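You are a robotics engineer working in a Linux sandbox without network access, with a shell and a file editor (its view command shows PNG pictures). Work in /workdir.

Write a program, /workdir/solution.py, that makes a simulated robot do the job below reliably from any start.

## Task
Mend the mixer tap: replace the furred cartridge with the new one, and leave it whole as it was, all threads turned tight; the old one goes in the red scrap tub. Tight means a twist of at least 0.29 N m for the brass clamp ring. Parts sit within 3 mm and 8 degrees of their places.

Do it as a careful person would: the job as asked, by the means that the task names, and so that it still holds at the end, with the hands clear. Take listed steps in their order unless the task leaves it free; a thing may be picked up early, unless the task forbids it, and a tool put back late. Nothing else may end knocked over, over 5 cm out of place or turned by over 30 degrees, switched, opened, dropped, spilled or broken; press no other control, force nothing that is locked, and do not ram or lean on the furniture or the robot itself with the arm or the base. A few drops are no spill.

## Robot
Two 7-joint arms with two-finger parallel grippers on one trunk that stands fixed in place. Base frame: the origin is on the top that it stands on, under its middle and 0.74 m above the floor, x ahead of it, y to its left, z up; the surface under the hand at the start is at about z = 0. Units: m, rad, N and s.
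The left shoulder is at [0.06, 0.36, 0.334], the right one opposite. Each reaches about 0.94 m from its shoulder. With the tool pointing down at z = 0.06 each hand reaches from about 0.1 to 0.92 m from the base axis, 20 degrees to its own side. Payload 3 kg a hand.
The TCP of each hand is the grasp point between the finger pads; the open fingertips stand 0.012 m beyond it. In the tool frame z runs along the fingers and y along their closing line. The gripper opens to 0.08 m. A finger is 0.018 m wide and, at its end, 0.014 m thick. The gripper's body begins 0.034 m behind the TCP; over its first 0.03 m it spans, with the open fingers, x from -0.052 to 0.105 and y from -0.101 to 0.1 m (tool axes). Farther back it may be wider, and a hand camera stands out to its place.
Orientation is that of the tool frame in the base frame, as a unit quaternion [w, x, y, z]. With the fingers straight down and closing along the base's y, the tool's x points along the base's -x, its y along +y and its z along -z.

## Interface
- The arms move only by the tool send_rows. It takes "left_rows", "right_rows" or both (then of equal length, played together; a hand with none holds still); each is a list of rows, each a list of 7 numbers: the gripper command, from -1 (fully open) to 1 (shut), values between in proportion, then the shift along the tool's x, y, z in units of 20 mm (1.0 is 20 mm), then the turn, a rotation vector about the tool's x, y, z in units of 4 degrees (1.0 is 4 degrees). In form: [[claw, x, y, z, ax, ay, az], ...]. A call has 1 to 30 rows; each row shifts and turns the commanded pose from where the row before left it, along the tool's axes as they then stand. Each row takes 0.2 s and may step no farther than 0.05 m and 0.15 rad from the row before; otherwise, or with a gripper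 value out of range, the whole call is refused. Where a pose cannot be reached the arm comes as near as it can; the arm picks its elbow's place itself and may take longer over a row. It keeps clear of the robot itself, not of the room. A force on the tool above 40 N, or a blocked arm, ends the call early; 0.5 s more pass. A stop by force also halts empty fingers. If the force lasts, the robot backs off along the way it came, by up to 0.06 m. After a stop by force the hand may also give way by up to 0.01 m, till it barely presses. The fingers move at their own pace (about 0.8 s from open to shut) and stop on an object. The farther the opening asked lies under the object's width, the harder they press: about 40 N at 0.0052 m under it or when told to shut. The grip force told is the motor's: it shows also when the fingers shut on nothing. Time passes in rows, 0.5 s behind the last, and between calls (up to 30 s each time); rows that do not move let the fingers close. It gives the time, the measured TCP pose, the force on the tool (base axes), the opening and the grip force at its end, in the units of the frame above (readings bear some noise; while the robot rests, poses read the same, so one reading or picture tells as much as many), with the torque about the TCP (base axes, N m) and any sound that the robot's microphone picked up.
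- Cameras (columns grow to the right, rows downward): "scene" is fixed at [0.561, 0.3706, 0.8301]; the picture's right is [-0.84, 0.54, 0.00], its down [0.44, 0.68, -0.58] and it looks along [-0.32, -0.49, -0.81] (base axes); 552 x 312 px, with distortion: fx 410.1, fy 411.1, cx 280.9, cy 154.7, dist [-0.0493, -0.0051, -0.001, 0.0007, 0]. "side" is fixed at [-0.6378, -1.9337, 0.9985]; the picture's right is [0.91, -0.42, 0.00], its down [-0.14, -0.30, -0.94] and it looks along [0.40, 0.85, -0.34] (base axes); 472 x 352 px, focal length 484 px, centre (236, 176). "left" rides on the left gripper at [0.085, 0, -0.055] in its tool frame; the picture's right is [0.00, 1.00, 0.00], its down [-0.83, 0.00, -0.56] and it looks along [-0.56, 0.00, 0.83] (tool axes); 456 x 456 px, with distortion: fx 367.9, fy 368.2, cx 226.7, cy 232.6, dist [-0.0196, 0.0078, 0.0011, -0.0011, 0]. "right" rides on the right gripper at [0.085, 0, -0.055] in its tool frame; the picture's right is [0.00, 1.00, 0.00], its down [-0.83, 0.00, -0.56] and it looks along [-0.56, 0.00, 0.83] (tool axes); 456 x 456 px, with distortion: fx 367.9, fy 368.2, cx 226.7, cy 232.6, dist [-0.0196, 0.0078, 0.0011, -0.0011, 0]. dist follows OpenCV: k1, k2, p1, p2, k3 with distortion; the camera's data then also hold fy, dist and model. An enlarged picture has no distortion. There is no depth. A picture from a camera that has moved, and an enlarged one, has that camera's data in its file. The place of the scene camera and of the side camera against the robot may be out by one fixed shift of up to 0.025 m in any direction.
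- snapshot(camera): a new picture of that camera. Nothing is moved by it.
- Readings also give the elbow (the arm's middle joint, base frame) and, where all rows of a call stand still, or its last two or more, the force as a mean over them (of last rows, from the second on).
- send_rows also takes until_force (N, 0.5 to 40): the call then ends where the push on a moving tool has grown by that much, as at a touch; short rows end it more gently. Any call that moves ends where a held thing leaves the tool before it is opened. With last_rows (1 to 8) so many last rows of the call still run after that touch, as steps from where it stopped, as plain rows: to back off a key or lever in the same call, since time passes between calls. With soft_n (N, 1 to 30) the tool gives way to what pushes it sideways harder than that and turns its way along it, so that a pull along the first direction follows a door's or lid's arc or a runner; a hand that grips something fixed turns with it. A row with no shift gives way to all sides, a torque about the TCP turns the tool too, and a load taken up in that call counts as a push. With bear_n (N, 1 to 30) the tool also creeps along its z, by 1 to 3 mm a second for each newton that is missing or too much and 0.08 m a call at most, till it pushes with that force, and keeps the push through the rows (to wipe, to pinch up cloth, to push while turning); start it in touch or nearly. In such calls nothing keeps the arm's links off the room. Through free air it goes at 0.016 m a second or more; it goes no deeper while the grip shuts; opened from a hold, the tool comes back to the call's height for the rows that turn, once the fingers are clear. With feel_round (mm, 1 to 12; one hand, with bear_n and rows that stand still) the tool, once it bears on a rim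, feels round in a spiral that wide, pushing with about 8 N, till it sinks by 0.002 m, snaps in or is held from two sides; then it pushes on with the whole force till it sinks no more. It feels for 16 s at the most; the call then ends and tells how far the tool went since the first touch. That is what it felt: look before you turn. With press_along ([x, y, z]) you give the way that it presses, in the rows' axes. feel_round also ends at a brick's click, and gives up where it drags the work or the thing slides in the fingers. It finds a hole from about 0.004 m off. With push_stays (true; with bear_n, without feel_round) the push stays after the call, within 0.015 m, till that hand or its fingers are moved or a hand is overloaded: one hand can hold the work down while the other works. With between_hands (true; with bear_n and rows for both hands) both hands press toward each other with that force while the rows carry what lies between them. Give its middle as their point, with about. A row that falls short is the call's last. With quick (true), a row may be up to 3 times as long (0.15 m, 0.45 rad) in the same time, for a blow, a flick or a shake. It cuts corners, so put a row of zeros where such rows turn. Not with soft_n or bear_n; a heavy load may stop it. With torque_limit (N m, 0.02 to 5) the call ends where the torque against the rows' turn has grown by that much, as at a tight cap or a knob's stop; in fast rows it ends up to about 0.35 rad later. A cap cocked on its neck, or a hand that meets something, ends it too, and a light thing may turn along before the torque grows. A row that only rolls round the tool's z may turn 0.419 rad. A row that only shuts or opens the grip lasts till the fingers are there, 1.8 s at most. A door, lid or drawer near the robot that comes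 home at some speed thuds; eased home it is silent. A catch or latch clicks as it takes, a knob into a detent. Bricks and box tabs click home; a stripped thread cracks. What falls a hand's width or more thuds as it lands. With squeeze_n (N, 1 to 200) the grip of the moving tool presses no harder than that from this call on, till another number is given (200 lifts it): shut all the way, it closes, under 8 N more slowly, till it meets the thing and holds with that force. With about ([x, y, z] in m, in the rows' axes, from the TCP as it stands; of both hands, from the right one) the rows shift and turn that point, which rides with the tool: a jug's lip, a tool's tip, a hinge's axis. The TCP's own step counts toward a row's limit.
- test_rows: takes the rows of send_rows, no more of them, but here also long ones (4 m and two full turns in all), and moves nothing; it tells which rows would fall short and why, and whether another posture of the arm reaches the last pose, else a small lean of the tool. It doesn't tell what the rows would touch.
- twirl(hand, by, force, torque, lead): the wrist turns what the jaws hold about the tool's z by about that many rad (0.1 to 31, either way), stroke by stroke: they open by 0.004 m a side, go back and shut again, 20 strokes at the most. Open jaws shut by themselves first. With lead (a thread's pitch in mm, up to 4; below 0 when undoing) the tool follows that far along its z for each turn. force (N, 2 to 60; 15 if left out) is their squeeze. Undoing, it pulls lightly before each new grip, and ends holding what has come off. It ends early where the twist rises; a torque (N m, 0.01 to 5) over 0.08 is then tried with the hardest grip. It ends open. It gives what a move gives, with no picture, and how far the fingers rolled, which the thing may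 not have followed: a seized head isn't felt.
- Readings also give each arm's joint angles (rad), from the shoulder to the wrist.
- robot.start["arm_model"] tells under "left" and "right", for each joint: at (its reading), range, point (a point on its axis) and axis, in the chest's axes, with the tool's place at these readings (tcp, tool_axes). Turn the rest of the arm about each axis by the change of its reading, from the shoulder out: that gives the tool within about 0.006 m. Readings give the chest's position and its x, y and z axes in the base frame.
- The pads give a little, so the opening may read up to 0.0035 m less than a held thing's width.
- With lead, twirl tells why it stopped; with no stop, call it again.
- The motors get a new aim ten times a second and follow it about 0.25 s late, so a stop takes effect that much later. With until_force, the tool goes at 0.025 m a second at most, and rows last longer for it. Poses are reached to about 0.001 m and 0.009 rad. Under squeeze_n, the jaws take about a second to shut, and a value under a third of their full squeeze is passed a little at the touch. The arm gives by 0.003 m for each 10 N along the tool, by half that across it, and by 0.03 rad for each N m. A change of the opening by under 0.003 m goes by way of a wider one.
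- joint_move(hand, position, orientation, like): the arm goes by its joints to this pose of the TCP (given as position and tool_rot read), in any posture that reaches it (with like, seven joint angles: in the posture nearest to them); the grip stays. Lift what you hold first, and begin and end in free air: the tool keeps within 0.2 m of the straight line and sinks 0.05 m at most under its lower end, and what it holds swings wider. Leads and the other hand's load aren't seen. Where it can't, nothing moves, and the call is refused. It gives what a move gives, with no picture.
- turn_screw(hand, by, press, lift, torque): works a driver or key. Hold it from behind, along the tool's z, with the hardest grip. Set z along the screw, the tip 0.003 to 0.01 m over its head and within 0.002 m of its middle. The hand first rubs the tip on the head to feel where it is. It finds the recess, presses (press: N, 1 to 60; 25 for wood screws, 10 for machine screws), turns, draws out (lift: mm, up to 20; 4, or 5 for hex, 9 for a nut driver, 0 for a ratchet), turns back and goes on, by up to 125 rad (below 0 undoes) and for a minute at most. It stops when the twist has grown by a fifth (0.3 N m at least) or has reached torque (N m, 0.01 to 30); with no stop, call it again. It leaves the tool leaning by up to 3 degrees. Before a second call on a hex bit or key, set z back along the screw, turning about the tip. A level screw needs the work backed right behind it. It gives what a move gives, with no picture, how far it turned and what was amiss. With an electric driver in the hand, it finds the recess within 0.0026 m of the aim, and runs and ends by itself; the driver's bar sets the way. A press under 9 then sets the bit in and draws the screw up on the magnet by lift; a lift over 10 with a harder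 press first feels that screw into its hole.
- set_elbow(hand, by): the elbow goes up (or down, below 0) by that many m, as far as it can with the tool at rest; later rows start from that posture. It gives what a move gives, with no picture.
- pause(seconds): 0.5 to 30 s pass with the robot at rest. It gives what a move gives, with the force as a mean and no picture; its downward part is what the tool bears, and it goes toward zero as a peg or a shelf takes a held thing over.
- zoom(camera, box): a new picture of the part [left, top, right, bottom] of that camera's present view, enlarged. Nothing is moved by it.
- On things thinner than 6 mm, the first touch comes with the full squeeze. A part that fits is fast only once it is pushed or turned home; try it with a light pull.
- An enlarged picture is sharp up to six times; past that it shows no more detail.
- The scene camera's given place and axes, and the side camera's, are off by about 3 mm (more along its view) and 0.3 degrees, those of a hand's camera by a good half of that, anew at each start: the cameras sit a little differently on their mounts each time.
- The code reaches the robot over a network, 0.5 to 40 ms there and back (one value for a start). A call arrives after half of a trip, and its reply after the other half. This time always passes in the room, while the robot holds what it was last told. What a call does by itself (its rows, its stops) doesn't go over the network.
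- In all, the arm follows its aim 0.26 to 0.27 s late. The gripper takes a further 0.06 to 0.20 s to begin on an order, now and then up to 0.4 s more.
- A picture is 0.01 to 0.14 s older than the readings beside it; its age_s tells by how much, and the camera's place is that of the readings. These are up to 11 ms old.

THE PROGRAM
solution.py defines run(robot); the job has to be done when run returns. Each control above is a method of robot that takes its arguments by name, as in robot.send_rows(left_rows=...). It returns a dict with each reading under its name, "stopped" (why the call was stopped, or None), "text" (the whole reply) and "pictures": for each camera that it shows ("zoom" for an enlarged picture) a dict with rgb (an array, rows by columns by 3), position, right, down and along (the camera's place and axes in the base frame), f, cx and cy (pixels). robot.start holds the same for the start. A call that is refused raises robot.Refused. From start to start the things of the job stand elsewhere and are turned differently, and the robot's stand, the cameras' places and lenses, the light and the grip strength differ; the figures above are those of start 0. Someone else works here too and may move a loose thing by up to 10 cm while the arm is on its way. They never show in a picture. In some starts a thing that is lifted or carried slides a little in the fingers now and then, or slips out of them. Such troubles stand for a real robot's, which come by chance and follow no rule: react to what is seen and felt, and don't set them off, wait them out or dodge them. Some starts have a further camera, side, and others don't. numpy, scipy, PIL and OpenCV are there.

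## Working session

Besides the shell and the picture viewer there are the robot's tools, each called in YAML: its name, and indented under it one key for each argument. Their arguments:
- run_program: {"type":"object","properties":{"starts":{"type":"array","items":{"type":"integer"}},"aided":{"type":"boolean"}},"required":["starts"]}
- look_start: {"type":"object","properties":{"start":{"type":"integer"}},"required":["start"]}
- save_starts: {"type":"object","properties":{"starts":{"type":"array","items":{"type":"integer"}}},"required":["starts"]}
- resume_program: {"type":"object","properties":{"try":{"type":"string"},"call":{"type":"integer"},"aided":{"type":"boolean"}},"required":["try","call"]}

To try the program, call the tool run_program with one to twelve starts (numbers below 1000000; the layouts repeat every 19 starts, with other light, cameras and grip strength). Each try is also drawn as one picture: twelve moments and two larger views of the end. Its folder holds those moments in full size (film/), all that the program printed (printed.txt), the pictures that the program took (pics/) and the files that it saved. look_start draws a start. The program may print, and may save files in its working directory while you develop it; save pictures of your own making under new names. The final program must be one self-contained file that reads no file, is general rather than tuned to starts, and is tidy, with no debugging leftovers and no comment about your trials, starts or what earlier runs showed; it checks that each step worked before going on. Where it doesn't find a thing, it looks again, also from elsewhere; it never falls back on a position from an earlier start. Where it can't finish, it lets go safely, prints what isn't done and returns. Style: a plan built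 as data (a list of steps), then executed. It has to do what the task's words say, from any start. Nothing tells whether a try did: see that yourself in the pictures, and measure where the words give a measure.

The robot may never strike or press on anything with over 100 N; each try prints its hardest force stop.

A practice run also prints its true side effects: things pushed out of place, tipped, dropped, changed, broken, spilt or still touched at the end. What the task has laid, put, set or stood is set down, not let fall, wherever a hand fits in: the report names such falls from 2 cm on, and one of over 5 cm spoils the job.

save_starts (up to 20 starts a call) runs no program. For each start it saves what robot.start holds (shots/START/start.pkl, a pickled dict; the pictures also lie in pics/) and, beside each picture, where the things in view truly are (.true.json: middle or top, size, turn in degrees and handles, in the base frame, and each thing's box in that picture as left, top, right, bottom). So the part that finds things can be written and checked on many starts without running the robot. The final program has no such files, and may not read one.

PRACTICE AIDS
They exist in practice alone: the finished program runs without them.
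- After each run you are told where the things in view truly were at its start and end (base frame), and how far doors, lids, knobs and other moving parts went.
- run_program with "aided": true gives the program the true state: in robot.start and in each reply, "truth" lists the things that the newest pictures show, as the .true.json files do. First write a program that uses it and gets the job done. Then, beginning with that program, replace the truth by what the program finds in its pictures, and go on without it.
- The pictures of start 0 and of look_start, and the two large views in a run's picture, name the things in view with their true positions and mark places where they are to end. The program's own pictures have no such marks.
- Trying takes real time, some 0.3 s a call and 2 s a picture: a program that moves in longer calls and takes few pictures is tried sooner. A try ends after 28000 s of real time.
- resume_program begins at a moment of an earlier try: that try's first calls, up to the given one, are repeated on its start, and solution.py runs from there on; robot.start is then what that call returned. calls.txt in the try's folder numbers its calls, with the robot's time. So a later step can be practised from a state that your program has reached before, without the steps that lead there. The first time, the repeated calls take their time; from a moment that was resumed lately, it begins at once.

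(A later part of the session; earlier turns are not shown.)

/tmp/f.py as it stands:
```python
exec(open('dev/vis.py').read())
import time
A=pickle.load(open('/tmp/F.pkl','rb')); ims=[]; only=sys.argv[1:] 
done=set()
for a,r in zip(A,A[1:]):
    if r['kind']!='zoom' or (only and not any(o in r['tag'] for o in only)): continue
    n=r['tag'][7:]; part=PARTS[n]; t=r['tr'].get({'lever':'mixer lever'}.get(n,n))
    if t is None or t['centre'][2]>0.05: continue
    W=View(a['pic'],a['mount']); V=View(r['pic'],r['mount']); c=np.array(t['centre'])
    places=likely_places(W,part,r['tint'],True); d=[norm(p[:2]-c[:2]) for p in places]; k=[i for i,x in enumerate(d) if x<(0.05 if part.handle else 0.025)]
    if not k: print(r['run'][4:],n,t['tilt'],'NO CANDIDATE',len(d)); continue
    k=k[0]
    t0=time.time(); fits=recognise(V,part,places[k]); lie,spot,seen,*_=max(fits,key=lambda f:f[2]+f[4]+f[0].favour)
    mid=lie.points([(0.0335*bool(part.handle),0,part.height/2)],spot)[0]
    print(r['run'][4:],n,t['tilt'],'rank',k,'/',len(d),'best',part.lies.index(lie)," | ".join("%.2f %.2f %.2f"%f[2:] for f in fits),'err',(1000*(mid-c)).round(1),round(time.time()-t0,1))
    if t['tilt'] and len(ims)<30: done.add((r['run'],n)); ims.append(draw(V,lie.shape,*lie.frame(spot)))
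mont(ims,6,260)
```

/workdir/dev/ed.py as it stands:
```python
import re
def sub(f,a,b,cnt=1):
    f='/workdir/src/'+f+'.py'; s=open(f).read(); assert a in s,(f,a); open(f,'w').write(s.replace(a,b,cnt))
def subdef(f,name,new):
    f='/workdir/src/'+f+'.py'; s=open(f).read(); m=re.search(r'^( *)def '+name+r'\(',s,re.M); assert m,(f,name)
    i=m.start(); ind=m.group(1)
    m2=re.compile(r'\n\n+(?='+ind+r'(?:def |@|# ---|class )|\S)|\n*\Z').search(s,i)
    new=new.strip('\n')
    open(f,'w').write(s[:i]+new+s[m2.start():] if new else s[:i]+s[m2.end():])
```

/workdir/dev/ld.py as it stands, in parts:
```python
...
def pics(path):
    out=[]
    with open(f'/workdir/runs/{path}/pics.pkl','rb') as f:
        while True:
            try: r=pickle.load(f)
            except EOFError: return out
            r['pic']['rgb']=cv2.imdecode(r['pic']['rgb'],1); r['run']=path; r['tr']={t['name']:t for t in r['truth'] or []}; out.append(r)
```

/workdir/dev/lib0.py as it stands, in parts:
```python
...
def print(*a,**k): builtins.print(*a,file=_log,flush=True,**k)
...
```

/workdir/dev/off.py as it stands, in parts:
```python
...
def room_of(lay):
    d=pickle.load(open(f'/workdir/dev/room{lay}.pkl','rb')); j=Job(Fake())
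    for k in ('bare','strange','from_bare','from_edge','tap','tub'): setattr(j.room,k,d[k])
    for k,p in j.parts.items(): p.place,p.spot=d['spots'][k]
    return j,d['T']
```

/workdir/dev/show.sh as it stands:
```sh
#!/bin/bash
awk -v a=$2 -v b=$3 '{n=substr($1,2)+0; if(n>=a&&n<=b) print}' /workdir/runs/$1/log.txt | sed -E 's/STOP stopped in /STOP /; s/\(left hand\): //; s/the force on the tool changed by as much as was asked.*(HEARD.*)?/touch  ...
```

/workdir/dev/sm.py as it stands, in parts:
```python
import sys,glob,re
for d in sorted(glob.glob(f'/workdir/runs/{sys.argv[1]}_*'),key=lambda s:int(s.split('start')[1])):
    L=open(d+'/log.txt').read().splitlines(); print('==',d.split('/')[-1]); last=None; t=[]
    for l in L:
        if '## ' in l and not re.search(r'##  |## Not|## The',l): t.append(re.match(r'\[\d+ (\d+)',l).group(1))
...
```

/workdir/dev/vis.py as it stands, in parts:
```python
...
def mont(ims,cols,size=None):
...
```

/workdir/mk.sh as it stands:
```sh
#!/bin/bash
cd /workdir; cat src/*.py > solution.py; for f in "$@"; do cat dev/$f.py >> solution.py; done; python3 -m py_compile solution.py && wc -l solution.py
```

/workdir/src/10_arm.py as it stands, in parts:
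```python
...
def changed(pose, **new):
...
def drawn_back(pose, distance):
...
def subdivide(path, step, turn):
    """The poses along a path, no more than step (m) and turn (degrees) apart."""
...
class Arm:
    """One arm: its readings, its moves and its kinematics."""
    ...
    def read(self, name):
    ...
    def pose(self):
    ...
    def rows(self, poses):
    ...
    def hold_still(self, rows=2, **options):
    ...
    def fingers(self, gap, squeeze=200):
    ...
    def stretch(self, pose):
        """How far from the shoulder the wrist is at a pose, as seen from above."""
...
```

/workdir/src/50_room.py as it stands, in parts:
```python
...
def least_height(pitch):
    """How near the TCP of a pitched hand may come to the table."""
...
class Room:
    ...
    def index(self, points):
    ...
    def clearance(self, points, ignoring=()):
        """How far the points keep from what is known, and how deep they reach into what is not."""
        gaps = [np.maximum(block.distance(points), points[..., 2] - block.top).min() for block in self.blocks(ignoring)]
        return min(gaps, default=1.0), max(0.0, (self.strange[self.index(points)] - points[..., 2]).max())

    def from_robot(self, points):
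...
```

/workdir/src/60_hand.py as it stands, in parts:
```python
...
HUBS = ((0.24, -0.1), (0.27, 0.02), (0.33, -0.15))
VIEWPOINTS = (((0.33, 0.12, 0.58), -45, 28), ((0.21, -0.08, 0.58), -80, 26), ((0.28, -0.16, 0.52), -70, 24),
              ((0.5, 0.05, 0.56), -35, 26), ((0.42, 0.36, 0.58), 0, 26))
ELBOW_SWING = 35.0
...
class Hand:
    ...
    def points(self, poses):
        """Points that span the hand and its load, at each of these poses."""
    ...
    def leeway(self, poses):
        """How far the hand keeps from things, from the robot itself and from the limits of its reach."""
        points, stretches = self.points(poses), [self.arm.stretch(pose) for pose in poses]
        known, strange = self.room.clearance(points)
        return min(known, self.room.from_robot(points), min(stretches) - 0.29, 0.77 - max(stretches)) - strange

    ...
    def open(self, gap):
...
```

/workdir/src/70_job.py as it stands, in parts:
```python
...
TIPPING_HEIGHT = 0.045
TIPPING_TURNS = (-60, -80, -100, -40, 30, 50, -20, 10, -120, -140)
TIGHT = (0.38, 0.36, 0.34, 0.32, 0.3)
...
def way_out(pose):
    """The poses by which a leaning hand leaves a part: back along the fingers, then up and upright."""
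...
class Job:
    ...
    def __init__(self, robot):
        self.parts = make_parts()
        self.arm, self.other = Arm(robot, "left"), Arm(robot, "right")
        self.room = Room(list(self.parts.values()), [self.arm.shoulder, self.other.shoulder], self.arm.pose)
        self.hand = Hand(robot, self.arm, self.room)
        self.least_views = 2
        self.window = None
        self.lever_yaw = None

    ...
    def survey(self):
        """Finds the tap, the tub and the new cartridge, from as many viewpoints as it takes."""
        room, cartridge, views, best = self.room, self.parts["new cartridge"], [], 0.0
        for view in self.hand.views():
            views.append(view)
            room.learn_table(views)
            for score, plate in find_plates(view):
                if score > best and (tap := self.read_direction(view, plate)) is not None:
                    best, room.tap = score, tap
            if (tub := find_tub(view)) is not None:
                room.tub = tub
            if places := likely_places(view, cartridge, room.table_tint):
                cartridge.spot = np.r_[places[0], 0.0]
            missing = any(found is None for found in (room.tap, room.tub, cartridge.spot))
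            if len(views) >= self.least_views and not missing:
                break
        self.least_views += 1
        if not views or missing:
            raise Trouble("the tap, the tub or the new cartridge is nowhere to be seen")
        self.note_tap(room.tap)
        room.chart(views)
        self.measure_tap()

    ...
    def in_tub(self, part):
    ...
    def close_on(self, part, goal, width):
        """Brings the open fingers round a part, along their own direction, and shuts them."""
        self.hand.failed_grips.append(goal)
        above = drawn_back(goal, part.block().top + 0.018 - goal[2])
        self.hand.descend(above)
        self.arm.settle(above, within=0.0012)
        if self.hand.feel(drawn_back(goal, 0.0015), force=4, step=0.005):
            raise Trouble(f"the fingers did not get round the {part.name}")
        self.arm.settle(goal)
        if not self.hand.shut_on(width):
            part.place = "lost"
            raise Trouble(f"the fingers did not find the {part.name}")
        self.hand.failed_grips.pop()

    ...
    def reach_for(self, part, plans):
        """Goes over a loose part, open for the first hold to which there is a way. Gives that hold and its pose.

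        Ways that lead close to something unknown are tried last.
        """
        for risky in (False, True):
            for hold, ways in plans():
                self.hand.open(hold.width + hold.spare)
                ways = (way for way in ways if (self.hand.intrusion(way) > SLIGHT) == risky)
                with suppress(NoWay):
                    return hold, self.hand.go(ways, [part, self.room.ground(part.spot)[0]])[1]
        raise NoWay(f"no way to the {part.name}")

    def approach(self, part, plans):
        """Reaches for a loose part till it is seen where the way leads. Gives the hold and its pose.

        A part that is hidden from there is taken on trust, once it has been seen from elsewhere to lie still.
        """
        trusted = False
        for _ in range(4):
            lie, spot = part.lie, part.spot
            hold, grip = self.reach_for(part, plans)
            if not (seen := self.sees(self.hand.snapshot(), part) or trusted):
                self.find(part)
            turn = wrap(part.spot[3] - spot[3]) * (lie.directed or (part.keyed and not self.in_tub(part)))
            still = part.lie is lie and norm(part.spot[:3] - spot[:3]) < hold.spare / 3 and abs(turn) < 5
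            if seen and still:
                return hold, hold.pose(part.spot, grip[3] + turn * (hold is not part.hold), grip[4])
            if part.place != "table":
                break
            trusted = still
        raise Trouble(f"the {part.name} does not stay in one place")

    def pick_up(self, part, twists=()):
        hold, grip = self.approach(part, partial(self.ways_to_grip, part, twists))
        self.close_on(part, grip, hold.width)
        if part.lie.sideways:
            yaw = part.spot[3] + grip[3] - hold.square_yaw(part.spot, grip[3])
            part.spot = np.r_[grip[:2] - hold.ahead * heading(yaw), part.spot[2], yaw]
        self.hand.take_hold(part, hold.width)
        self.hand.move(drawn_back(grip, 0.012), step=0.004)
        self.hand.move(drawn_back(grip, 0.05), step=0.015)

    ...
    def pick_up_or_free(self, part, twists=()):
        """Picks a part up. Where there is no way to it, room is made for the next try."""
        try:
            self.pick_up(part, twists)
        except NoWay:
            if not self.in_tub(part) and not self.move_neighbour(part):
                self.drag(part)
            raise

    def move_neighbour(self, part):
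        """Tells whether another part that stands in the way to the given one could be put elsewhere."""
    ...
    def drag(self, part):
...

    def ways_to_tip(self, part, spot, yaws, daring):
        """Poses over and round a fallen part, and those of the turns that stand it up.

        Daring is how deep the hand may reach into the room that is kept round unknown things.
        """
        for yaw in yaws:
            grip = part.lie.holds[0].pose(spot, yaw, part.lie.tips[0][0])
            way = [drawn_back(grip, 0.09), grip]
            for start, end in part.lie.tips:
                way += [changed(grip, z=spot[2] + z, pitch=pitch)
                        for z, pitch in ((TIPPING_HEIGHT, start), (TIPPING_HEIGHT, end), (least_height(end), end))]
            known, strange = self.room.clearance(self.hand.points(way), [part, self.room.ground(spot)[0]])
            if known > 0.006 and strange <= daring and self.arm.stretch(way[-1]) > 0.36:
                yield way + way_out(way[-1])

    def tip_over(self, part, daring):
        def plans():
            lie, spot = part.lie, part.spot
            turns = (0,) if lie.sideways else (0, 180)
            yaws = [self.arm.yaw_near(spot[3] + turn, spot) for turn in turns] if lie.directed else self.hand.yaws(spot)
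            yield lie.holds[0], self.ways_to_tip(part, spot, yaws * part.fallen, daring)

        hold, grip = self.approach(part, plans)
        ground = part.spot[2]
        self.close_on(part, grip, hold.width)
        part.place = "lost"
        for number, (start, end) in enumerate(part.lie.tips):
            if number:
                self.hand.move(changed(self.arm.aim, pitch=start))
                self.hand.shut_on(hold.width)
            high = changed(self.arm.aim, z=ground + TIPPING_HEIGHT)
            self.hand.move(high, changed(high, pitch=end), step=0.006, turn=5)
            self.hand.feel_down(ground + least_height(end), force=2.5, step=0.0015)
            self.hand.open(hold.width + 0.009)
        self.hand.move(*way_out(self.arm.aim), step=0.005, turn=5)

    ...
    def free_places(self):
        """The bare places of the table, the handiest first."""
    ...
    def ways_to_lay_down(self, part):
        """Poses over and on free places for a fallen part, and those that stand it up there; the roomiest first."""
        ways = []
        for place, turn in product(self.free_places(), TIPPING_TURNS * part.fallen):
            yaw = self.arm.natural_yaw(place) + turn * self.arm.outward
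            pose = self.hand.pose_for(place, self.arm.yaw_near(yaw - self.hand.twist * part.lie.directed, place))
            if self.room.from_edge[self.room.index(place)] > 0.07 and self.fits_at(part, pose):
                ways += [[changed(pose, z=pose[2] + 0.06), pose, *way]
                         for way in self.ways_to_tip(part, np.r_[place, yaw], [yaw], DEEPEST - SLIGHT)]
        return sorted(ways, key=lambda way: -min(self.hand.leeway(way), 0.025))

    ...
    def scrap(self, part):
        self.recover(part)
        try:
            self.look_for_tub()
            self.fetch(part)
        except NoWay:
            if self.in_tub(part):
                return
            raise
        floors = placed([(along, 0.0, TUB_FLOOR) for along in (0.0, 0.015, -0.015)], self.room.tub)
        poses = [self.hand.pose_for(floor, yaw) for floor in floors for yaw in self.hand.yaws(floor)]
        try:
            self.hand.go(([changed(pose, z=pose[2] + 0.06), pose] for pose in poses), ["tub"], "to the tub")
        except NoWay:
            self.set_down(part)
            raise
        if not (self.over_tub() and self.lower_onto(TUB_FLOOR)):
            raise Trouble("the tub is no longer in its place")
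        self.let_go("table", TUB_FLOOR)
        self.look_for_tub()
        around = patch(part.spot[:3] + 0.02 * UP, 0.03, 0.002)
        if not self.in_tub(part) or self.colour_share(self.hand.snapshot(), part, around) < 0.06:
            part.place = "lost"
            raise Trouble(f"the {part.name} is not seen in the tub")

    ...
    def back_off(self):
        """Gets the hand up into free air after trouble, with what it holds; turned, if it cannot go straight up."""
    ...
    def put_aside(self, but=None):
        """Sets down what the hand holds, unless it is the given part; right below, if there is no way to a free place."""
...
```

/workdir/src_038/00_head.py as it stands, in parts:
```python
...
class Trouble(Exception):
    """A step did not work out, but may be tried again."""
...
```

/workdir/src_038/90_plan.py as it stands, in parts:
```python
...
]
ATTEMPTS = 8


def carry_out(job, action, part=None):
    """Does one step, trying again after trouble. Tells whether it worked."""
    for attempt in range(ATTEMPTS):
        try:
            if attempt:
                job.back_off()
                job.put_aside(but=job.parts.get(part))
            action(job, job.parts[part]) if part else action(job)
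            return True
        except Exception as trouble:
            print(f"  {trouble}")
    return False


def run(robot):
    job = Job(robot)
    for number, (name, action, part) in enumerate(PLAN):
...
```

```bash
cd /workdir; cat > /tmp/e2.py <<'E'
exec(open('dev/ed.py').read())
sub('50_room','''        return min(gaps, default=1.0), max(0.0, (self.strange[self.index(points)] - points[..., 2]).max())''',
'''        return min(gaps, default=1.0), max(0.0, (self.strange[self.index(points)] - abs(points[..., 2])).max())''')
sub('60_hand','''VIEWPOINTS = (((0.33, 0.12, 0.58), -45, 28), ((0.21, -0.08, 0.58), -80, 26), ((0.28, -0.16, 0.52), -70, 24),
              ((0.5, 0.05, 0.56), -35, 26), ((0.42, 0.36, 0.58), 0, 26))''','''VIEWPOINTS = (((0.42, 0.36, 0.58), 0, 26), ((0.33, 0.12, 0.58), -45, 28), ((0.21, -0.08, 0.58), -80, 26),
              ((0.28, -0.16, 0.52), -70, 24), ((0.5, 0.05, 0.56), -35, 26))''')
sub('70_job','self.least_views = 2','self.least_views = 3')
sub('60_hand','min(known, self.room.from_robot(points), min(stretches) - 0.29, 0.77 - max(stretches))','min(known, self.room.from_robot(points) + 0.01, min(stretches) - 0.27, 0.79 - max(stretches))')
sub('70_job','TIPPING_TURNS = (-60, -80, -100, -40, 30, 50, -20, 10, -120, -140)','''TIPPING_TURNS = (-55, -80, -105, -30, 25, 50, -130)
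TIPPING_SWINGS = (0, 40, -40, 80)''')
subdef('70_job','ways_to_tip','''
    def ways_to_tip(self, part, spot, yaws, daring):
        """Poses over and round a fallen part, and those of the turns that stand it up, swung to where there is room.

        Daring is how deep the hand may reach into the room that is kept round unknown things.
        """
        for swing, yaw in product(TIPPING_SWINGS, yaws):
            grip = part.lie.holds[0].pose(spot, yaw, part.lie.tips[0][0])
            way = [drawn_back(grip, 0.09), grip]
            for start, end in part.lie.tips:
                high = changed(way[-1], z=spot[2] + TIPPING_HEIGHT, pitch=start)
                turned = changed(high, yaw=yaw + swing * self.arm.outward, pitch=end)
                way += [high, turned, changed(turned, z=spot[2] + least_height(end))]
            if self.arm.stretch(way[0]) > 0.25 and 0.36 < self.arm.stretch(way[-1]) < 0.82:
                known, strange = self.room.clearance(self.hand.points(way), [part, self.room.ground(spot)[0]])
                if known > 0.006 and strange <= daring:
                    yield way + way_out(way[-1])
''')
sub('70_job','''        hold, grip = self.approach(part, plans)
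        ground = part.spot[2]
''','''        hold, grip, way = self.approach(part, plans)
        ground, last_yaw = part.spot[2], way[-1][3]
''')
sub('70_job','changed(high, pitch=end), step=0.006','changed(high, yaw=last_yaw, pitch=end), step=0.006')
sub('70_job','hold, grip = self.approach(part, partial(','hold, grip, _ = self.approach(part, partial(')
sub('70_job','''Gives that hold and its pose.

        Ways''','''Gives that hold and that way.

        Ways''')
sub('70_job','''self.room.ground(part.spot)[0]])[1]
        raise NoWay''','''self.room.ground(part.spot)[0]])
        raise NoWay''')
sub('70_job','Gives the hold and its pose.','Gives the hold, its pose and the way.')
sub('70_job','hold, grip = self.reach_for(part, plans)','hold, way = self.reach_for(part, plans)')
sub('70_job','''                return hold, hold.pose(part.spot, grip[3] + turn * (hold is not part.hold), grip[4])''','''                yaw, pitch = way[1][3:5]
                return hold, hold.pose(part.spot, yaw + turn * (hold is not part.hold), pitch), way''')
sub('70_job','product(self.free_places(), TIPPING_TURNS * part.fallen)','product(self.free_places()[::2], TIPPING_TURNS * part.fallen)')
sub('70_job','-min(self.hand.leeway(way), 0.025)','-min(self.hand.leeway(subdivide(way, 0.1, 30)), 0.02)')
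E
python3 /tmp/e2.py; ./mk.sh; cat > /tmp/t3.py <<'E'
exec(open('dev/off.py').read())
import time
for lay in range(19):
    j,T=room_of(lay); part=j.parts['new cartridge']; part.lie=part.lies[1]; part.place='hand'
    h=j.hand; h.held=part; h.opening=0.034; h.foot=np.array([0.011,0,0.018]); h.twist=0; h.pitch=0
    t=time.time(); W=list(j.ways_to_lay_down(part)); t=time.time()-t
    W=[w for w in W if w[1][1]<0.37]
    c=np.array([h.leeway(subdivide(w,0.1,30)) for w in W])
    print(lay,len(W),(c>0).sum(),(c>0.01).sum(),(c>0.019).sum(),round(t,1),c[:2].round(3).tolist(),[np.r_[w[1][[0,1,3]],w[-1][3]].round(2).tolist() for w in W[:3]])
E
python3 /tmp/t3.py
```

```text
2068 solution.py
0 429 7 1 0 5.0 [0.01, 0.007] [[0.31, -0.26, -197.26, -237.26], [0.34, 0.37, -75.93, -75.93], [0.34, 0.37, -75.93, -35.93]]
1 564 223 151 90 4.7 [0.024, 0.024] [[0.38, 0.13, -64.53, 15.47], [0.37, 0.16, 16.29, 16.29], [0.37, 0.16, 16.29, 56.29]]
2 113 22 1 0 2.0 [0.01, 0.009] [[0.33, 0.27, -145.97, -65.97], [0.34, 0.27, -95.97, -95.97], [0.33, 0.27, -120.97, -80.97]]
3 515 34 10 3 6.1 [0.022, 0.023] [[0.48, -0.23, -109.1, -149.1], [0.47, -0.22, -159.1, -159.1], [0.37, -0.32, -16.2, 63.8]]
4 183 53 14 0 2.2 [0.018, 0.018] [[0.33, 0.27, -120.97, -80.97], [0.34, 0.27, -95.97, -95.97], [0.34, 0.27, -95.97, -55.97]]
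5 244 6 0 0 3.4 [0.009, 0.009] [[0.39, -0.34, -15.44, 64.56], [0.37, -0.34, -16.81, 63.19], [0.35, -0.36, -18.76, 61.24]]
6 337 177 96 53 3.3 [0.021, 0.023] [[0.38, 0.23, -75.58, 4.42], [0.36, 0.25, -98.46, -18.46], [0.35, 0.25, -123.46, -43.46]]
7 406 58 18 9 5.1 [0.024, 0.022] [[0.61, 0.29, -61.35, 18.65], [0.61, 0.29, -36.35, 3.65], [0.61, 0.29, -36.35, 43.65]]
8 120 31 14 4 2.1 [0.028, 0.024] [[0.34, 0.23, -103.22, -23.22], [0.34, 0.25, -99.68, -59.68], [0.34, 0.25, -99.68, -19.68]]
9 581 98 47 33 6.4 [0.021, 0.028] [[0.51, 0.33, -32.62, 47.38], [0.47, 0.35, -30.01, 9.99], [0.47, 0.35, -30.01, 49.99]]
10 267 36 15 3 5.0 [0.022, 0.03] [[0.25, -0.17, -45.92, -45.92], [0.65, 0.25, -39.79, 40.21], [0.67, 0.25, 38.68, 78.68]]
11 109 36 6 0 2.0 [0.014, 0.013] [[0.33, 0.29, -117.12, -77.12], [0.34, 0.29, -92.12, -92.12], [0.34, 0.29, -92.12, -52.12]]
12 586 39 10 2 6.3 [0.019, 0.019] [[0.43, 0.37, 49.98, 49.98], [0.43, 0.37, 49.98, 89.98], [0.49, -0.27, -134.65, -174.65]]
13 784 105 66 14 7.5 [0.021, 0.025] [[0.52, 0.33, -82.5, -2.5], [0.54, 0.33, -82.4, -2.4], [0.58, 0.31, -84.41, -4.41]]
14 421 39 17 3 4.9 [0.023, 0.026] [[0.49, -0.25, -133.76, -173.76], [0.37, -0.32, -16.2, 63.8], [0.39, -0.32, -14.81, 65.19]]
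15 382 36 24 0 4.8 [0.018, 0.017] [[0.37, -0.34, -16.81, 63.19], [0.41, -0.32, -13.45, 66.55], [0.39, -0.31, -39.14, 40.86]]
16 258 3 0 0 4.4 [0.009, 0.006] [[0.35, -0.34, -18.21, 61.79], [0.37, -0.34, -16.81, 63.19], [0.37, -0.36, -17.39, 62.61]]
17 1335 99 41 17 8.0 [0.025, 0.021] [[0.33, -0.26, -195.71, -235.71], [0.37, -0.26, -14.19, 25.81], [0.39, -0.26, -12.71, 27.29]]
18 276 26 22 14 4.9 [0.036, 0.036] [[0.47, 0.37, 49.99, 49.99], [0.47, 0.37, 49.99, 89.99], [0.49, 0.35, -30.01, 49.99]]
```

```bash
cd /workdir; cat dev/inj.py; cat > /tmp/e3.py <<'E'
exec(open('dev/ed.py').read())
subdef('60_hand','shut_on','''
    def shut_on(self, width, gently=False):
        """Shuts the fingers, and tells whether they stand as wide as they should."""
        if gently:
            self.arm.fingers(0.0, squeeze=6)
            self.arm.hold_still(4)
        self.arm.fingers(0.0)
        return -0.0036 < self.arm.gap - width < 0.003
''')
sub('70_job','if not self.hand.shut_on(width):','if not self.hand.shut_on(width, gently=part.fallen):')
sub('70_job','''            if not self.in_tub(part) and not self.move_neighbour(part):
                self.drag(part)
            raise
''','''            if self.in_tub(part):
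                raise
            if not self.move_neighbour(part):
                self.drag(part)
            raise Trouble(f"the {part.name} lay in a tight place") from None
''')
subdef('90_plan','carry_out','''
def carry_out(job, action, part=None):
    """Does one step, trying again after trouble. Tells whether it worked."""
    troubles = []
    while len(troubles) < ATTEMPTS and sum(isinstance(trouble, NoWay) for trouble in troubles) < DEAD_ENDS:
        try:
            if troubles:
                job.back_off()
                job.put_aside(but=job.parts.get(part))
            action(job, job.parts[part]) if part else action(job)
            return True
        except Exception as trouble:
            print(f"  {trouble}")
            troubles.append(trouble)
    return False
''')
sub('90_plan','ATTEMPTS = 8','ATTEMPTS, DEAD_ENDS = 12, 3')
E
python3 /tmp/e3.py
cat > dev/inj3.py <<'E'


# ======== development: slips made on purpose while carrying to the tap
import random
_send=Arm.send; _rng=[None]; _done=set()
def _slipping(s,rows,**o):
    j=_job[0]
    if _rng[0] is None:
        _rng[0]=random.Random(int(1e5*s.robot.start['left_position'][0])+int(1e5*s.robot.start['right_position'][1])+int(100*s.robot.start['pictures']['left']['f']))
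        _rng.append(['new cartridge',_rng[0].choice(['brass clamp ring','chrome dome','lever','red stop ring'])])
    p=j.hand.held
    if s.side=='left' and p and not o and s.claw==1 and j.in_tub(j.parts['old cartridge']) and p.name in _rng[1] and p.name not in _done and len(rows)>=5 and sum(abs(r[1])+abs(r[2]) for r in rows)>3:
        _done.add(p.name); k=_rng[0].randrange(1,len(rows)*2//3)
        c=max(1-(j.hand.opening+0.014)/0.04,-1)
        _send(s,rows[:k]+[[c]+rows[k][1:]]+[[c,0,0,0,0,0,0]]*3); _send(s,[[1,0,0,0,0,0,0]],squeeze_n=200); print('  SLIP MADE '+p.name); return
    _send(s,rows,**o)
Arm.send=_slipping
E
./mk.sh trace inj3
```

```text
# ======== development: slips made on purpose
import random
_send=Arm.send; _rng=[None]; _left=[2]
def _slipping(s,rows,**o):
    j=_job[0]
    if _rng[0] is None: _rng[0]=random.Random(int(1e5*s.robot.start['left_position'][0])+int(1e5*s.robot.start['right_position'][1]))
    p=j.hand.held
    if s.side=='left' and p and _left[0] and not o and len(rows)>=6 and s.claw==1 and s.aim[2]>0.03 and _rng[0].random()<(0.35 if p.handle or p.height>0.05 else 0.12):
        _left[0]-=1; k=_rng[0].randrange(2,len(rows)-2)
        rows=[r if i<k else [1-(j.hand.opening+0.014)/0.04]+r[1:] for i,r in enumerate(rows)]
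        _send(s,rows); _send(s,[[1,0,0,0,0,0,0]],squeeze_n=200); print('  SLIP MADE '+p.name)
    else: _send(s,rows,**o)
Arm.send=_slipping
2173 solution.py
```

run_program:
  starts: [2,5,26,16,11,0]
  aided: true

```text
start 2: the program ran to its end; ended at 726 s after 619 calls; force stops 0; side effects: none; picture: runs/039_start2/film.png
truly, at the start (base frame, m): new cartridge middle [0.136, -0.012, 0.036], turned -124.0 degrees; chrome dome middle [0.01, -0.15, 0.12], turned 90.0 degrees; mixer lever middle [0.043, -0.15, 0.155], turned 90.0 degrees; red scrap tub top [0.295, 0.01, 0.004], turned -84.0 degrees
truly, at the end (base frame, m): new cartridge middle [0.012, -0.15, 0.117], turned 89.0 degrees; chrome dome middle [0.01, -0.15, 0.12], turned 86.0 degrees; mixer lever middle [0.043, -0.15, 0.155], turned 90.0 degrees; furred cartridge middle [0.298, 0.009, 0.04], turned 129.0 degrees; red scrap tub top [0.295, 0.01, 0.004], turned -84.0 degrees; leaflet middle [-0.231, -0.23, 0.133], turned 76.0 degrees; red scrap tub middle [0.295, 0.01, 0.02], turned 96.0 degrees
  SLIP MADE new cartridge
  the new cartridge has left the fingers
  SLIP MADE brass clamp ring
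  the brass clamp ring has left the fingers
  tightened to 0.40 N m
The tap is mended.

start 5: the program ran to its end; ended at 808 s after 711 calls; force stops 0; side effects: none; picture: runs/039_start5/film.png
truly, at the start (base frame, m): new cartridge middle [0.241, -0.013, 0.036], turned -158.0 degrees; chrome dome middle [0.34, 0.1, 0.12], turned -90.0 degrees; mixer lever middle [0.306, 0.1, 0.155], turned -90.0 degrees; red scrap tub top [0.239, -0.173, 0.004], turned -169.0 degrees; leaflet middle [0.523, 0.119, 0.133], turned -89.0 degrees
truly, at the end (base frame, m): new cartridge middle [0.339, 0.1, 0.117], turned -91.0 degrees; chrome dome middle [0.34, 0.1, 0.12], turned -90.0 degrees; mixer lever middle [0.306, 0.1, 0.155], turned -90.0 degrees; furred cartridge middle [0.239, -0.173, 0.04], turned -119.0 degrees; red scrap tub top [0.239, -0.173, 0.004], turned -169.0 degrees; leaflet middle [0.535, 0.126, 0.133], turned -89.0 degrees; red scrap tub middle [0.239, -0.173, 0.02], turned 11.0 degrees; little body lotion bottle middle [0.36, -1.12, 0.036], turned -90.0 degrees
  SLIP MADE new cartridge
  the new cartridge has left the fingers
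  the new cartridge lay in a tight place
  SLIP MADE brass clamp ring
  the brass clamp ring has left the fingers
  tightened to 0.40 N m
The tap is mended.

start 26: the program ran to its end; ended at 414 s after 314 calls; force stops 1, the hardest at 40 N; side effects: none; picture: runs/039_start26/film.png
truly, at the start (base frame, m): new cartridge middle [0.209, -0.041, 0.036], turned 81.0 degrees; chrome dome middle [0.34, 0.0, 0.12], turned -90.0 degrees; mixer lever middle [0.306, 0.0, 0.155], turned -90.0 degrees; red scrap tub top [0.055, -0.16, 0.004], turned 96.0 degrees; leaflet middle [0.54, -0.044, 0.133], turned -107.0 degrees
truly, at the end (base frame, m): new cartridge middle [0.209, -0.041, 0.036], turned 81.0 degrees; red stop ring middle [0.34, 0.0, 0.126], turned -90.0 degrees; chrome dome middle [0.34, 0.0, 0.12], turned -90.0 degrees; mixer lever middle [0.308, 0.004, 0.133], turned -101.0 degrees; furred cartridge middle [0.339, 0.0, 0.117], turned -90.0 degrees; red scrap tub top [0.055, -0.16, 0.004], turned 96.0 degrees; leaflet middle [0.54, -0.044, 0.133], turned -107.0 degrees; red scrap tub middle [0.055, -0.16, 0.02], turned -84.0 degrees
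  the lever has left the fingers
  the lever is nowhere to be seen
  the lever is nowhere to be seen
  the fingers did not get round the chrome dome
  the fingers did not get round the chrome dome
  the fingers did not get round the chrome dome
  the fingers did not get round the chrome dome
  the fingers did not get round the chrome dome
  stopped in row 2 (left hand): the force on the tool passed its limit at 40 N (the readings are from after the stop); the commanded pose is now the measured one
  the fingers did not get round the chrome dome
  the fingers did not get round the chrome dome
  the fingers did not get round the chrome dome
  the fingers did not get round the chrome dome
  the fingers did not get round the chrome dome
  the fingers did not get round the chrome dome
Not done: take off the chrome dome; take off the red stop ring; unscrew the brass clamp ring; put the furred cartridge in the scrap tub; look at the new cartridge; fit the new cartridge; set the brass clamp ring on its thread; tighten the brass clamp ring; fit the red stop ring; fit the chrome dome; fit the lever; take the hand away

start 16: the program ran to its end; ended at 675 s after 626 calls; force stops 0; side effects: none; picture: runs/039_start16/film.png
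truly, at the start (base frame, m): new cartridge middle [0.214, -0.228, 0.036], turned 3.0 degrees; chrome dome middle [0.34, 0.0, 0.12], turned -90.0 degrees; mixer lever middle [0.306, 0.0, 0.155], turned -90.0 degrees; red scrap tub top [0.055, -0.16, 0.004], turned 96.0 degrees; leaflet middle [0.52, 0.096, 0.133], turned -92.0 degrees
truly, at the end (base frame, m): new cartridge middle [0.339, 0.0, 0.117], turned -89.0 degrees; chrome dome middle [0.34, 0.0, 0.12], turned -90.0 degrees; mixer lever middle [0.307, 0.0, 0.155], turned -90.0 degrees; furred cartridge middle [0.055, -0.162, 0.04], turned -128.0 degrees; red scrap tub top [0.055, -0.16, 0.004], turned 96.0 degrees; leaflet middle [0.52, 0.096, 0.133], turned -92.0 degrees; red scrap tub middle [0.055, -0.16, 0.02], turned -84.0 degrees
  the new cartridge has left the fingers
  SLIP MADE new cartridge
  the new cartridge has left the fingers
  SLIP MADE brass clamp ring
  the brass clamp ring has left the fingers
  tightened to 0.47 N m
The tap is mended.

start 11: the program ran to its end; ended at 1117 s after 1224 calls; force stops 0; side effects: none; picture: runs/039_start11/film.png
truly, at the start (base frame, m): new cartridge middle [0.113, 0.078, 0.036], turned -152.0 degrees; chrome dome middle [0.01, -0.15, 0.12], turned 90.0 degrees; mixer lever middle [0.044, -0.15, 0.155], turned 90.0 degrees; red scrap tub top [0.295, 0.01, 0.004], turned -84.0 degrees; red scrap tub middle [0.295, 0.01, 0.02], turned 96.0 degrees
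truly, at the end (base frame, m): new cartridge middle [0.011, -0.15, 0.117], turned 91.0 degrees; chrome dome middle [0.01, -0.15, 0.12], turned 90.0 degrees; mixer lever middle [0.043, -0.147, 0.155], turned 95.0 degrees; furred cartridge middle [0.298, 0.011, 0.04], turned 129.0 degrees; red scrap tub top [0.296, 0.014, 0.004], turned -85.0 degrees; leaflet middle [-0.2, -0.142, 0.133], turned 78.0 degrees; red scrap tub middle [0.296, 0.014, 0.02], turned 95.0 degrees
  the fingers did not get round the new cartridge
  SLIP MADE new cartridge
  the new cartridge has left the fingers
  the new cartridge has to be taken anew
  the new cartridge has to be taken anew
  the new cartridge has to be taken anew
  the new cartridge has to be taken anew
  the fingers did not get round the brass clamp ring
  tightened to 0.39 N m
  SLIP MADE lever
  the lever has left the fingers
The tap is mended.

start 0: the program ran to its end; ended at 774 s after 621 calls; force stops 1, the hardest at 40 N; side effects: none; picture: runs/039_start0/film.png
truly, at the start (base frame, m): new cartridge middle [0.245, -0.167, 0.036], turned 152.0 degrees; chrome dome middle [0.34, 0.0, 0.12], turned -90.0 degrees; mixer lever middle [0.306, 0.0, 0.155], turned -90.0 degrees; red scrap tub top [0.055, -0.16, 0.004], turned 96.0 degrees; leaflet middle [0.524, -0.058, 0.133], turned -90.0 degrees
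truly, at the end (base frame, m): new cartridge middle [0.339, 0.0, 0.117], turned -86.0 degrees; chrome dome middle [0.34, 0.0, 0.12], turned -81.0 degrees; mixer lever middle [0.306, 0.0, 0.155], turned -90.0 degrees; furred cartridge middle [0.054, -0.161, 0.04], turned -90.0 degrees; red scrap tub top [0.055, -0.16, 0.004], turned 96.0 degrees; leaflet middle [0.503, -0.146, 0.133], turned -90.0 degrees; red scrap tub middle [0.055, -0.16, 0.02], turned -84.0 degrees
  the furred cartridge has slid in the fingers
  SLIP MADE new cartridge
  the new cartridge has left the fingers
  stopped in row 4 (left hand): the arm was blocked (hand on something outside); the commanded pose is now the measured one
  stopped in row 16 (left hand): the force on the tool passed its limit at 40 N (the readings are from after the stop); the commanded pose is now the measured one
  tightened to 0.43 N m
The tap is mended.
```

```bash
cd /workdir; python3 dev/sm.py 039 -v | cut -c1-190; dev/show.sh 039_start26 45 70 200 | grep -v "test:\|find_tub"
```

```text
== 039_start0
   [192 254s] ## the furred cartridge has slid in the fingers
   [250 304s] ## SLIP MADE new cartridge
   [251 305s] ## the new cartridge has left the fingers
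   [302 393s] MOVED new cartridge [0.576, 0.258, 0.018] -> [0.59, 0.267, 0.062] 162.0 tilt 8
   [303 397s] MOVED new cartridge [0.59, 0.267, 0.062] -> [0.589, 0.268, 0.04] 162.0 tilt 8
   [305 399s] send 24 [0.5963 0.2736 0.0303] [38.8 57.3 0.2] STOP stopped in row 4 (left hand): the arm was blocked (hand on something outside); the commanded po
   [305 399s] ## stopped in row 4 (left hand): the arm was blocked (hand on something outside); the commanded pose is now the measured one
   [330 434s] send 18 [0.4163 0.0759 0.2066] [-82.3 -0.9 2.5] STOP stopped in row 16 (left hand): the force on the tool passed its limit at 40 N (the readings are
   [330 434s] ## stopped in row 16 (left hand): the force on the tool passed its limit at 40 N (the readings are from after the stop); the commanded po
   [506 640s] ## tightened to 0.43 N m
   times 0 3 32 62 93 121 231 278 282 465 503 647 683 732 770 621 774s | tests failed 21
== 039_start2
   [268 311s] ## SLIP MADE new cartridge
   [269 313s] ## the new cartridge has left the fingers
   [316 376s] MOVED brass clamp ring [0.339, 0.16, 0.008] -> [0.377, 0.224, 0.008] -171.0 tilt 0
   [334 394s] ## SLIP MADE brass clamp ring
   [335 396s] ## the brass clamp ring has left the fingers
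   [511 592s] ## tightened to 0.40 N m
   times 0 2 33 64 94 123 244 283 285 369 443 598 634 679 722 619 726s | tests failed 33
== 039_start5
   [234 301s] ## SLIP MADE new cartridge
   [235 303s] ## the new cartridge has left the fingers
   [315 350s] MOVED new cartridge [0.217, 0.048, 0.02] -> [0.199, 0.027, 0.017] 61.0 tilt 90
   [316 352s] ## the new cartridge lay in a tight place
   [341 379s] MOVED new cartridge [0.202, 0.027, 0.017] -> [0.207, 0.036, 0.018] 74.0 tilt 90
   [374 426s] MOVED new cartridge [0.399, -0.321, 0.017] -> [0.406, -0.326, 0.052] -125.0 tilt 8
   [375 429s] MOVED new cartridge [0.406, -0.326, 0.052] -> [0.407, -0.326, 0.038] -125.0 tilt 8
   [452 504s] ## SLIP MADE brass clamp ring
   [453 505s] ## the brass clamp ring has left the fingers
   [604 682s] ## tightened to 0.40 N m
   times 0 4 31 61 89 118 237 280 283 485 551 689 725 765 804 711 808s | tests failed 71
== 039_start11
   [227 286s] ## the fingers did not get round the new cartridge
   [429 320s] ## SLIP MADE new cartridge
   [430 322s] ## the new cartridge has left the fingers
   [466 372s] MOVED new cartridge [0.343, 0.239, 0.019] -> [0.347, 0.231, 0.018] -64.0 tilt 90
   [627 453s] MOVED new cartridge [0.344, 0.241, 0.019] -> [0.336, 0.24, 0.053] 48.0 tilt 8
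   [628 456s] MOVED new cartridge [0.336, 0.24, 0.053] -> [0.337, 0.24, 0.038] 48.0 tilt 8
   [659 502s] REFUSED joint_move it found no way there; nothing moved
   [673 515s] ## the new cartridge has to be taken anew
   [696 535s] REFUSED joint_move it found no way there; nothing moved
   [710 549s] ## the new cartridge has to be taken anew
   [734 570s] REFUSED joint_move it found no way there; nothing moved
   [748 584s] ## the new cartridge has to be taken anew
   [770 603s] REFUSED joint_move it found no way there; nothing moved
   [784 617s] ## the new cartridge has to be taken anew
   [830 668s] MOVED brass clamp ring [0.218, -0.22, 0.008] -> [0.154, -0.197, 0.008] 160.0 tilt 0
   [832 670s] ## the fingers did not get round the brass clamp ring
   [968 832s] ## tightened to 0.39 N m
   [1060 936s] ## SLIP MADE lever
   [1061 937s] ## the lever has left the fingers
   [1145 1015s] MOVED mixer lever [0.359, 0.252, 0.012] -> [0.361, 0.308, 0.044] -75.0 tilt 98
   [1146 1019s] MOVED mixer lever [0.361, 0.308, 0.044] -> [0.361, 0.308, 0.022] -75.0 tilt 98
   [1147 1020s] MOVED mixer lever [0.361, 0.308, 0.022] -> [0.364, 0.31, 0.017] -156.0 tilt 90
   [1150 1027s] MOVED mixer lever [0.361, 0.308, 0.017] -> [0.361, 0.307, 0.053] 123.0 tilt 40
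   [1151 1032s] MOVED mixer lever [0.361, 0.307, 0.053] -> [0.362, 0.306, 0.025] 123.0 tilt 41
   [1152 1032s] MOVED mixer lever [0.362, 0.306, 0.025] -> [0.365, 0.307, 0.015] 133.0 tilt 43
   [1153 1038s] MOVED mixer lever [0.365, 0.307, 0.015] -> [0.369, 0.288, 0.017] 124.0 tilt 0
   times 0 2 31 59 87 118 229 269 272 660 717 838 875 915 1113 1212 1117s | tests failed 371
== 039_start16
   [273 295s] ## the new cartridge has left the fingers
   [340 330s] ## SLIP MADE new cartridge
   [341 331s] ## the new cartridge has left the fingers
   [397 395s] ## SLIP MADE brass clamp ring
   [398 396s] ## the brass clamp ring has left the fingers
   [522 557s] ## tightened to 0.47 N m
   times 0 3 31 64 92 117 226 270 274 375 444 563 600 637 671 626 675s | tests failed 92
== 039_start26
   [43 48s] ## the lever has left the fingers
   [114 132s] ## the lever is nowhere to be seen
   [219 294s] ## the fingers did not get round the chrome dome
   [260 338s] send 2 [ 0.3395 -0.002 0.1637] [-112.4 0.5 -0.3] STOP stopped in row 2 (left hand): the force on the tool passed its limit at 40 N (the readings are 
   [260 338s] ## stopped in row 2 (left hand): the force on the tool passed its limit at 40 N (the readings are from after the stop); the commanded pos
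   [268 349s] ## the fingers did not get round the chrome dome
   [314 414s] ## Not done: take off the chrome dome; take off the red stop ring; unscrew the brass clamp ring; put the furred cartridge in the scrap tub;
   times 0 3 30 274 314 414s | tests failed 0
[46 50s] send 3 {'until_force': 20} [0.3427 0.0001 0.1998] [ 0.3 0.1 -0.2] F [0.7, 0.4, -0.2] T 0.01 gap 0.0418 
[48 51s] send 1 [ 0.3406 -0.0003 0.2008] [ 0.3 0.1 -0.3] F [0.4, -0.2, -0.2] T 0.02 gap 0.0418 
[49 52s] send 2 [ 0.3406 -0.0002 0.2007] [ 0.3 0.1 -0.3] F [-0.03, -0.22, -0.05] T -0.02 gap 0.0418 
[51 52s] recognise_lean lever None (array([ 0.3332, -0.0017, 0.078 , -188. ]), 62)
[51 52s] measure_on_tap lever rise -4.8 seen 0.72 true (array([ 0.3332, -0.0017, 0.078 , -188. ]), 62)
[53 55s] send 11 [ 0.3497 -0.0093 0.2801] [-52.2 18.8 -0.3] F [0.6, 0.4, 1.2] T 0.02 gap 0.0418 q[-0.6 0.4 1.6 2.1 -0.4 1.4 0.3] 
[54 56s] send 2 [ 0.3497 -0.0093 0.2801] [-52. 18.9 -0.3] F [-0.02, -0.06, 0.14] T 0.04 gap 0.0418 
[56 56s] recognise lever at [0.3761 0.0535] score 0.34 lie 1 [ 0.3794 0.0615 0.012 195. ] was [ 0.3421 -0.0002 0. 179.9556] true [0.3, 0.003, 0.134] (array([ 0.3332, -0.0017, 0.078 , -188. ]), 62)
[57 56s] recognise lever at [0.2996 0.0565] score 0.32 lie 2 [ 0.3029 0.0626 0.012 270.5667] was [ 0.3421 -0.0002 0. 179.9556] true [0.3, 0.003, 0.134] (array([ 0.3332, -0.0017, 0.078 , -188. ]), 62)
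[58 56s] recognise lever at [ 0.2921 -0.065 ] score 0.25 lie 1 [ 0.2915 -0.0093 0.012 178.0222] was [ 0.3421 -0.0002 0. 179.9556] true [0.3, 0.003, 0.134] (array([ 0.3332, -0.0017, 0.078 , -188. ]), 6
[59 56s] recognise lever at [ 0.2321 -0.0095] score 0.4 lie 2 [ 0.2257 -0.0047 0. 269.9945] was [ 0.3421 -0.0002 0. 179.9556] true [0.3, 0.003, 0.134] (array([ 0.3332, -0.0017, 0.078 , -188. ]), 62)
[60 56s] recognise lever at [ 0.3506 -0.215 ] score 0.35 lie 2 [ 0.3745 -0.2062 0. 216.2111] was [ 0.3421 -0.0002 0. 179.9556] true [0.3, 0.003, 0.134] (array([ 0.3332, -0.0017, 0.078 , -188. ]), 62)
[62 67s] send 10 [ 0.3374 -0.0115 0.3401] [-111.9 18.6 -0. ] F [-0.5, 0.0, 0.2] T 0.02 gap 0.0418 q[-0.7 0.6 1.9 2.1 -0.7 1.6 -0.4] 
[63 68s] send 2 [ 0.3374 -0.0116 0.3401] [-111.7 18.6 -0.2] F [0.02, -0.09, -0.18] T 0.03 gap 0.0418 
[65 68s] recognise lever at [0.3006 0.0532] score 0.33 lie 2 [ 0.3052 0.0638 0.012 269.0611] was [ 0.3421 -0.0002 0. 179.9556] true [0.3, 0.003, 0.134] (array([ 0.3332, -0.0017, 0.078 , -188. ]), 62)
[66 68s] recognise lever at [0.3801 0.0592] score 0.37 lie 2 [ 0.386 0.0559 0.012 177.0556] was [ 0.3421 -0.0002 0. 179.9556] true [0.3, 0.003, 0.134] (array([ 0.3332, -0.0017, 0.078 , -188. ]), 62)
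[67 68s] recognise lever at [ 0.2316 -0.0098] score 0.35 lie 2 [ 0.219 -0.0046 0. 270.45 ] was [ 0.3421 -0.0002 0. 179.9556] true [0.3, 0.003, 0.134] (array([ 0.3332, -0.0017, 0.078 , -188. ]), 62)
[68 68s] recognise lever at [ 0.1551 -0.1553] score 0.33 lie 2 [ 0.1531 -0.1633 0. 157.7556] was [ 0.3421 -0.0002 0. 179.9556] true [0.3, 0.003, 0.134] (array([ 0.3332, -0.0017, 0.078 , -188. ]), 62)
[69 68s] recognise lever at [ 0.3621 -0.2513] score 0.21 lie 2 [ 0.415 -0.29 0. 180.0278] was [ 0.3421 -0.0002 0. 179.9556] true [0.3, 0.003, 0.134] (array([ 0.3332, -0.0017, 0.078 , -188. ]), 62)
[70 68s] recognise lever at [ 0.3411 -0.3428] score 0.21 lie 3 [ 0.3939 -0.3194 0. 186.3445] was [ 0.3421 -0.0002 0. 179.9556] true [0.3, 0.003, 0.134] (array([ 0.3332, -0.0017, 0.078 , -188. ]), 62)
```

```bash
cd /workdir; cat > /tmp/t4.py <<'E'
exec(open('dev/off.py').read())
P=pics('039_start26')
S=[r for r in P if r['n']>45]
print([(r['n'],r['kind'][0]) for r in S[:30]])
print([ (r['n'],r['tr']['mixer lever']) for r in S if 'mixer lever' in r['tr']][0])
mont([r['pic']['rgb'] for r in S[:8]],4,340)
E
python3 /tmp/t4.py
```

```text
[(50, 's'), (51, 'z'), (55, 's'), (56, 'z'), (57, 'z'), (58, 'z'), (59, 'z'), (60, 'z'), (64, 's'), (65, 'z'), (66, 'z'), (67, 'z'), (68, 'z'), (69, 'z'), (70, 'z'), (73, 's'), (74, 'z'), (75, 'z'), (76, 'z'), (77, 'z'), (78, 'z'), (79, 'z'), (82, 's'), (83, 'z'), (84, 'z'), (85, 'z'), (86, 'z'), (87, 'z'), (88, 'z'), (91, 's')]
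(50, {'name': 'mixer lever', 'centre': [0.3, 0.003, 0.134], 'size': [0.042, 0.109, 0.033], 'yaw': -98.0, 'tilt': 62, 'foot_top_z': [0.078, 0.19]})
```

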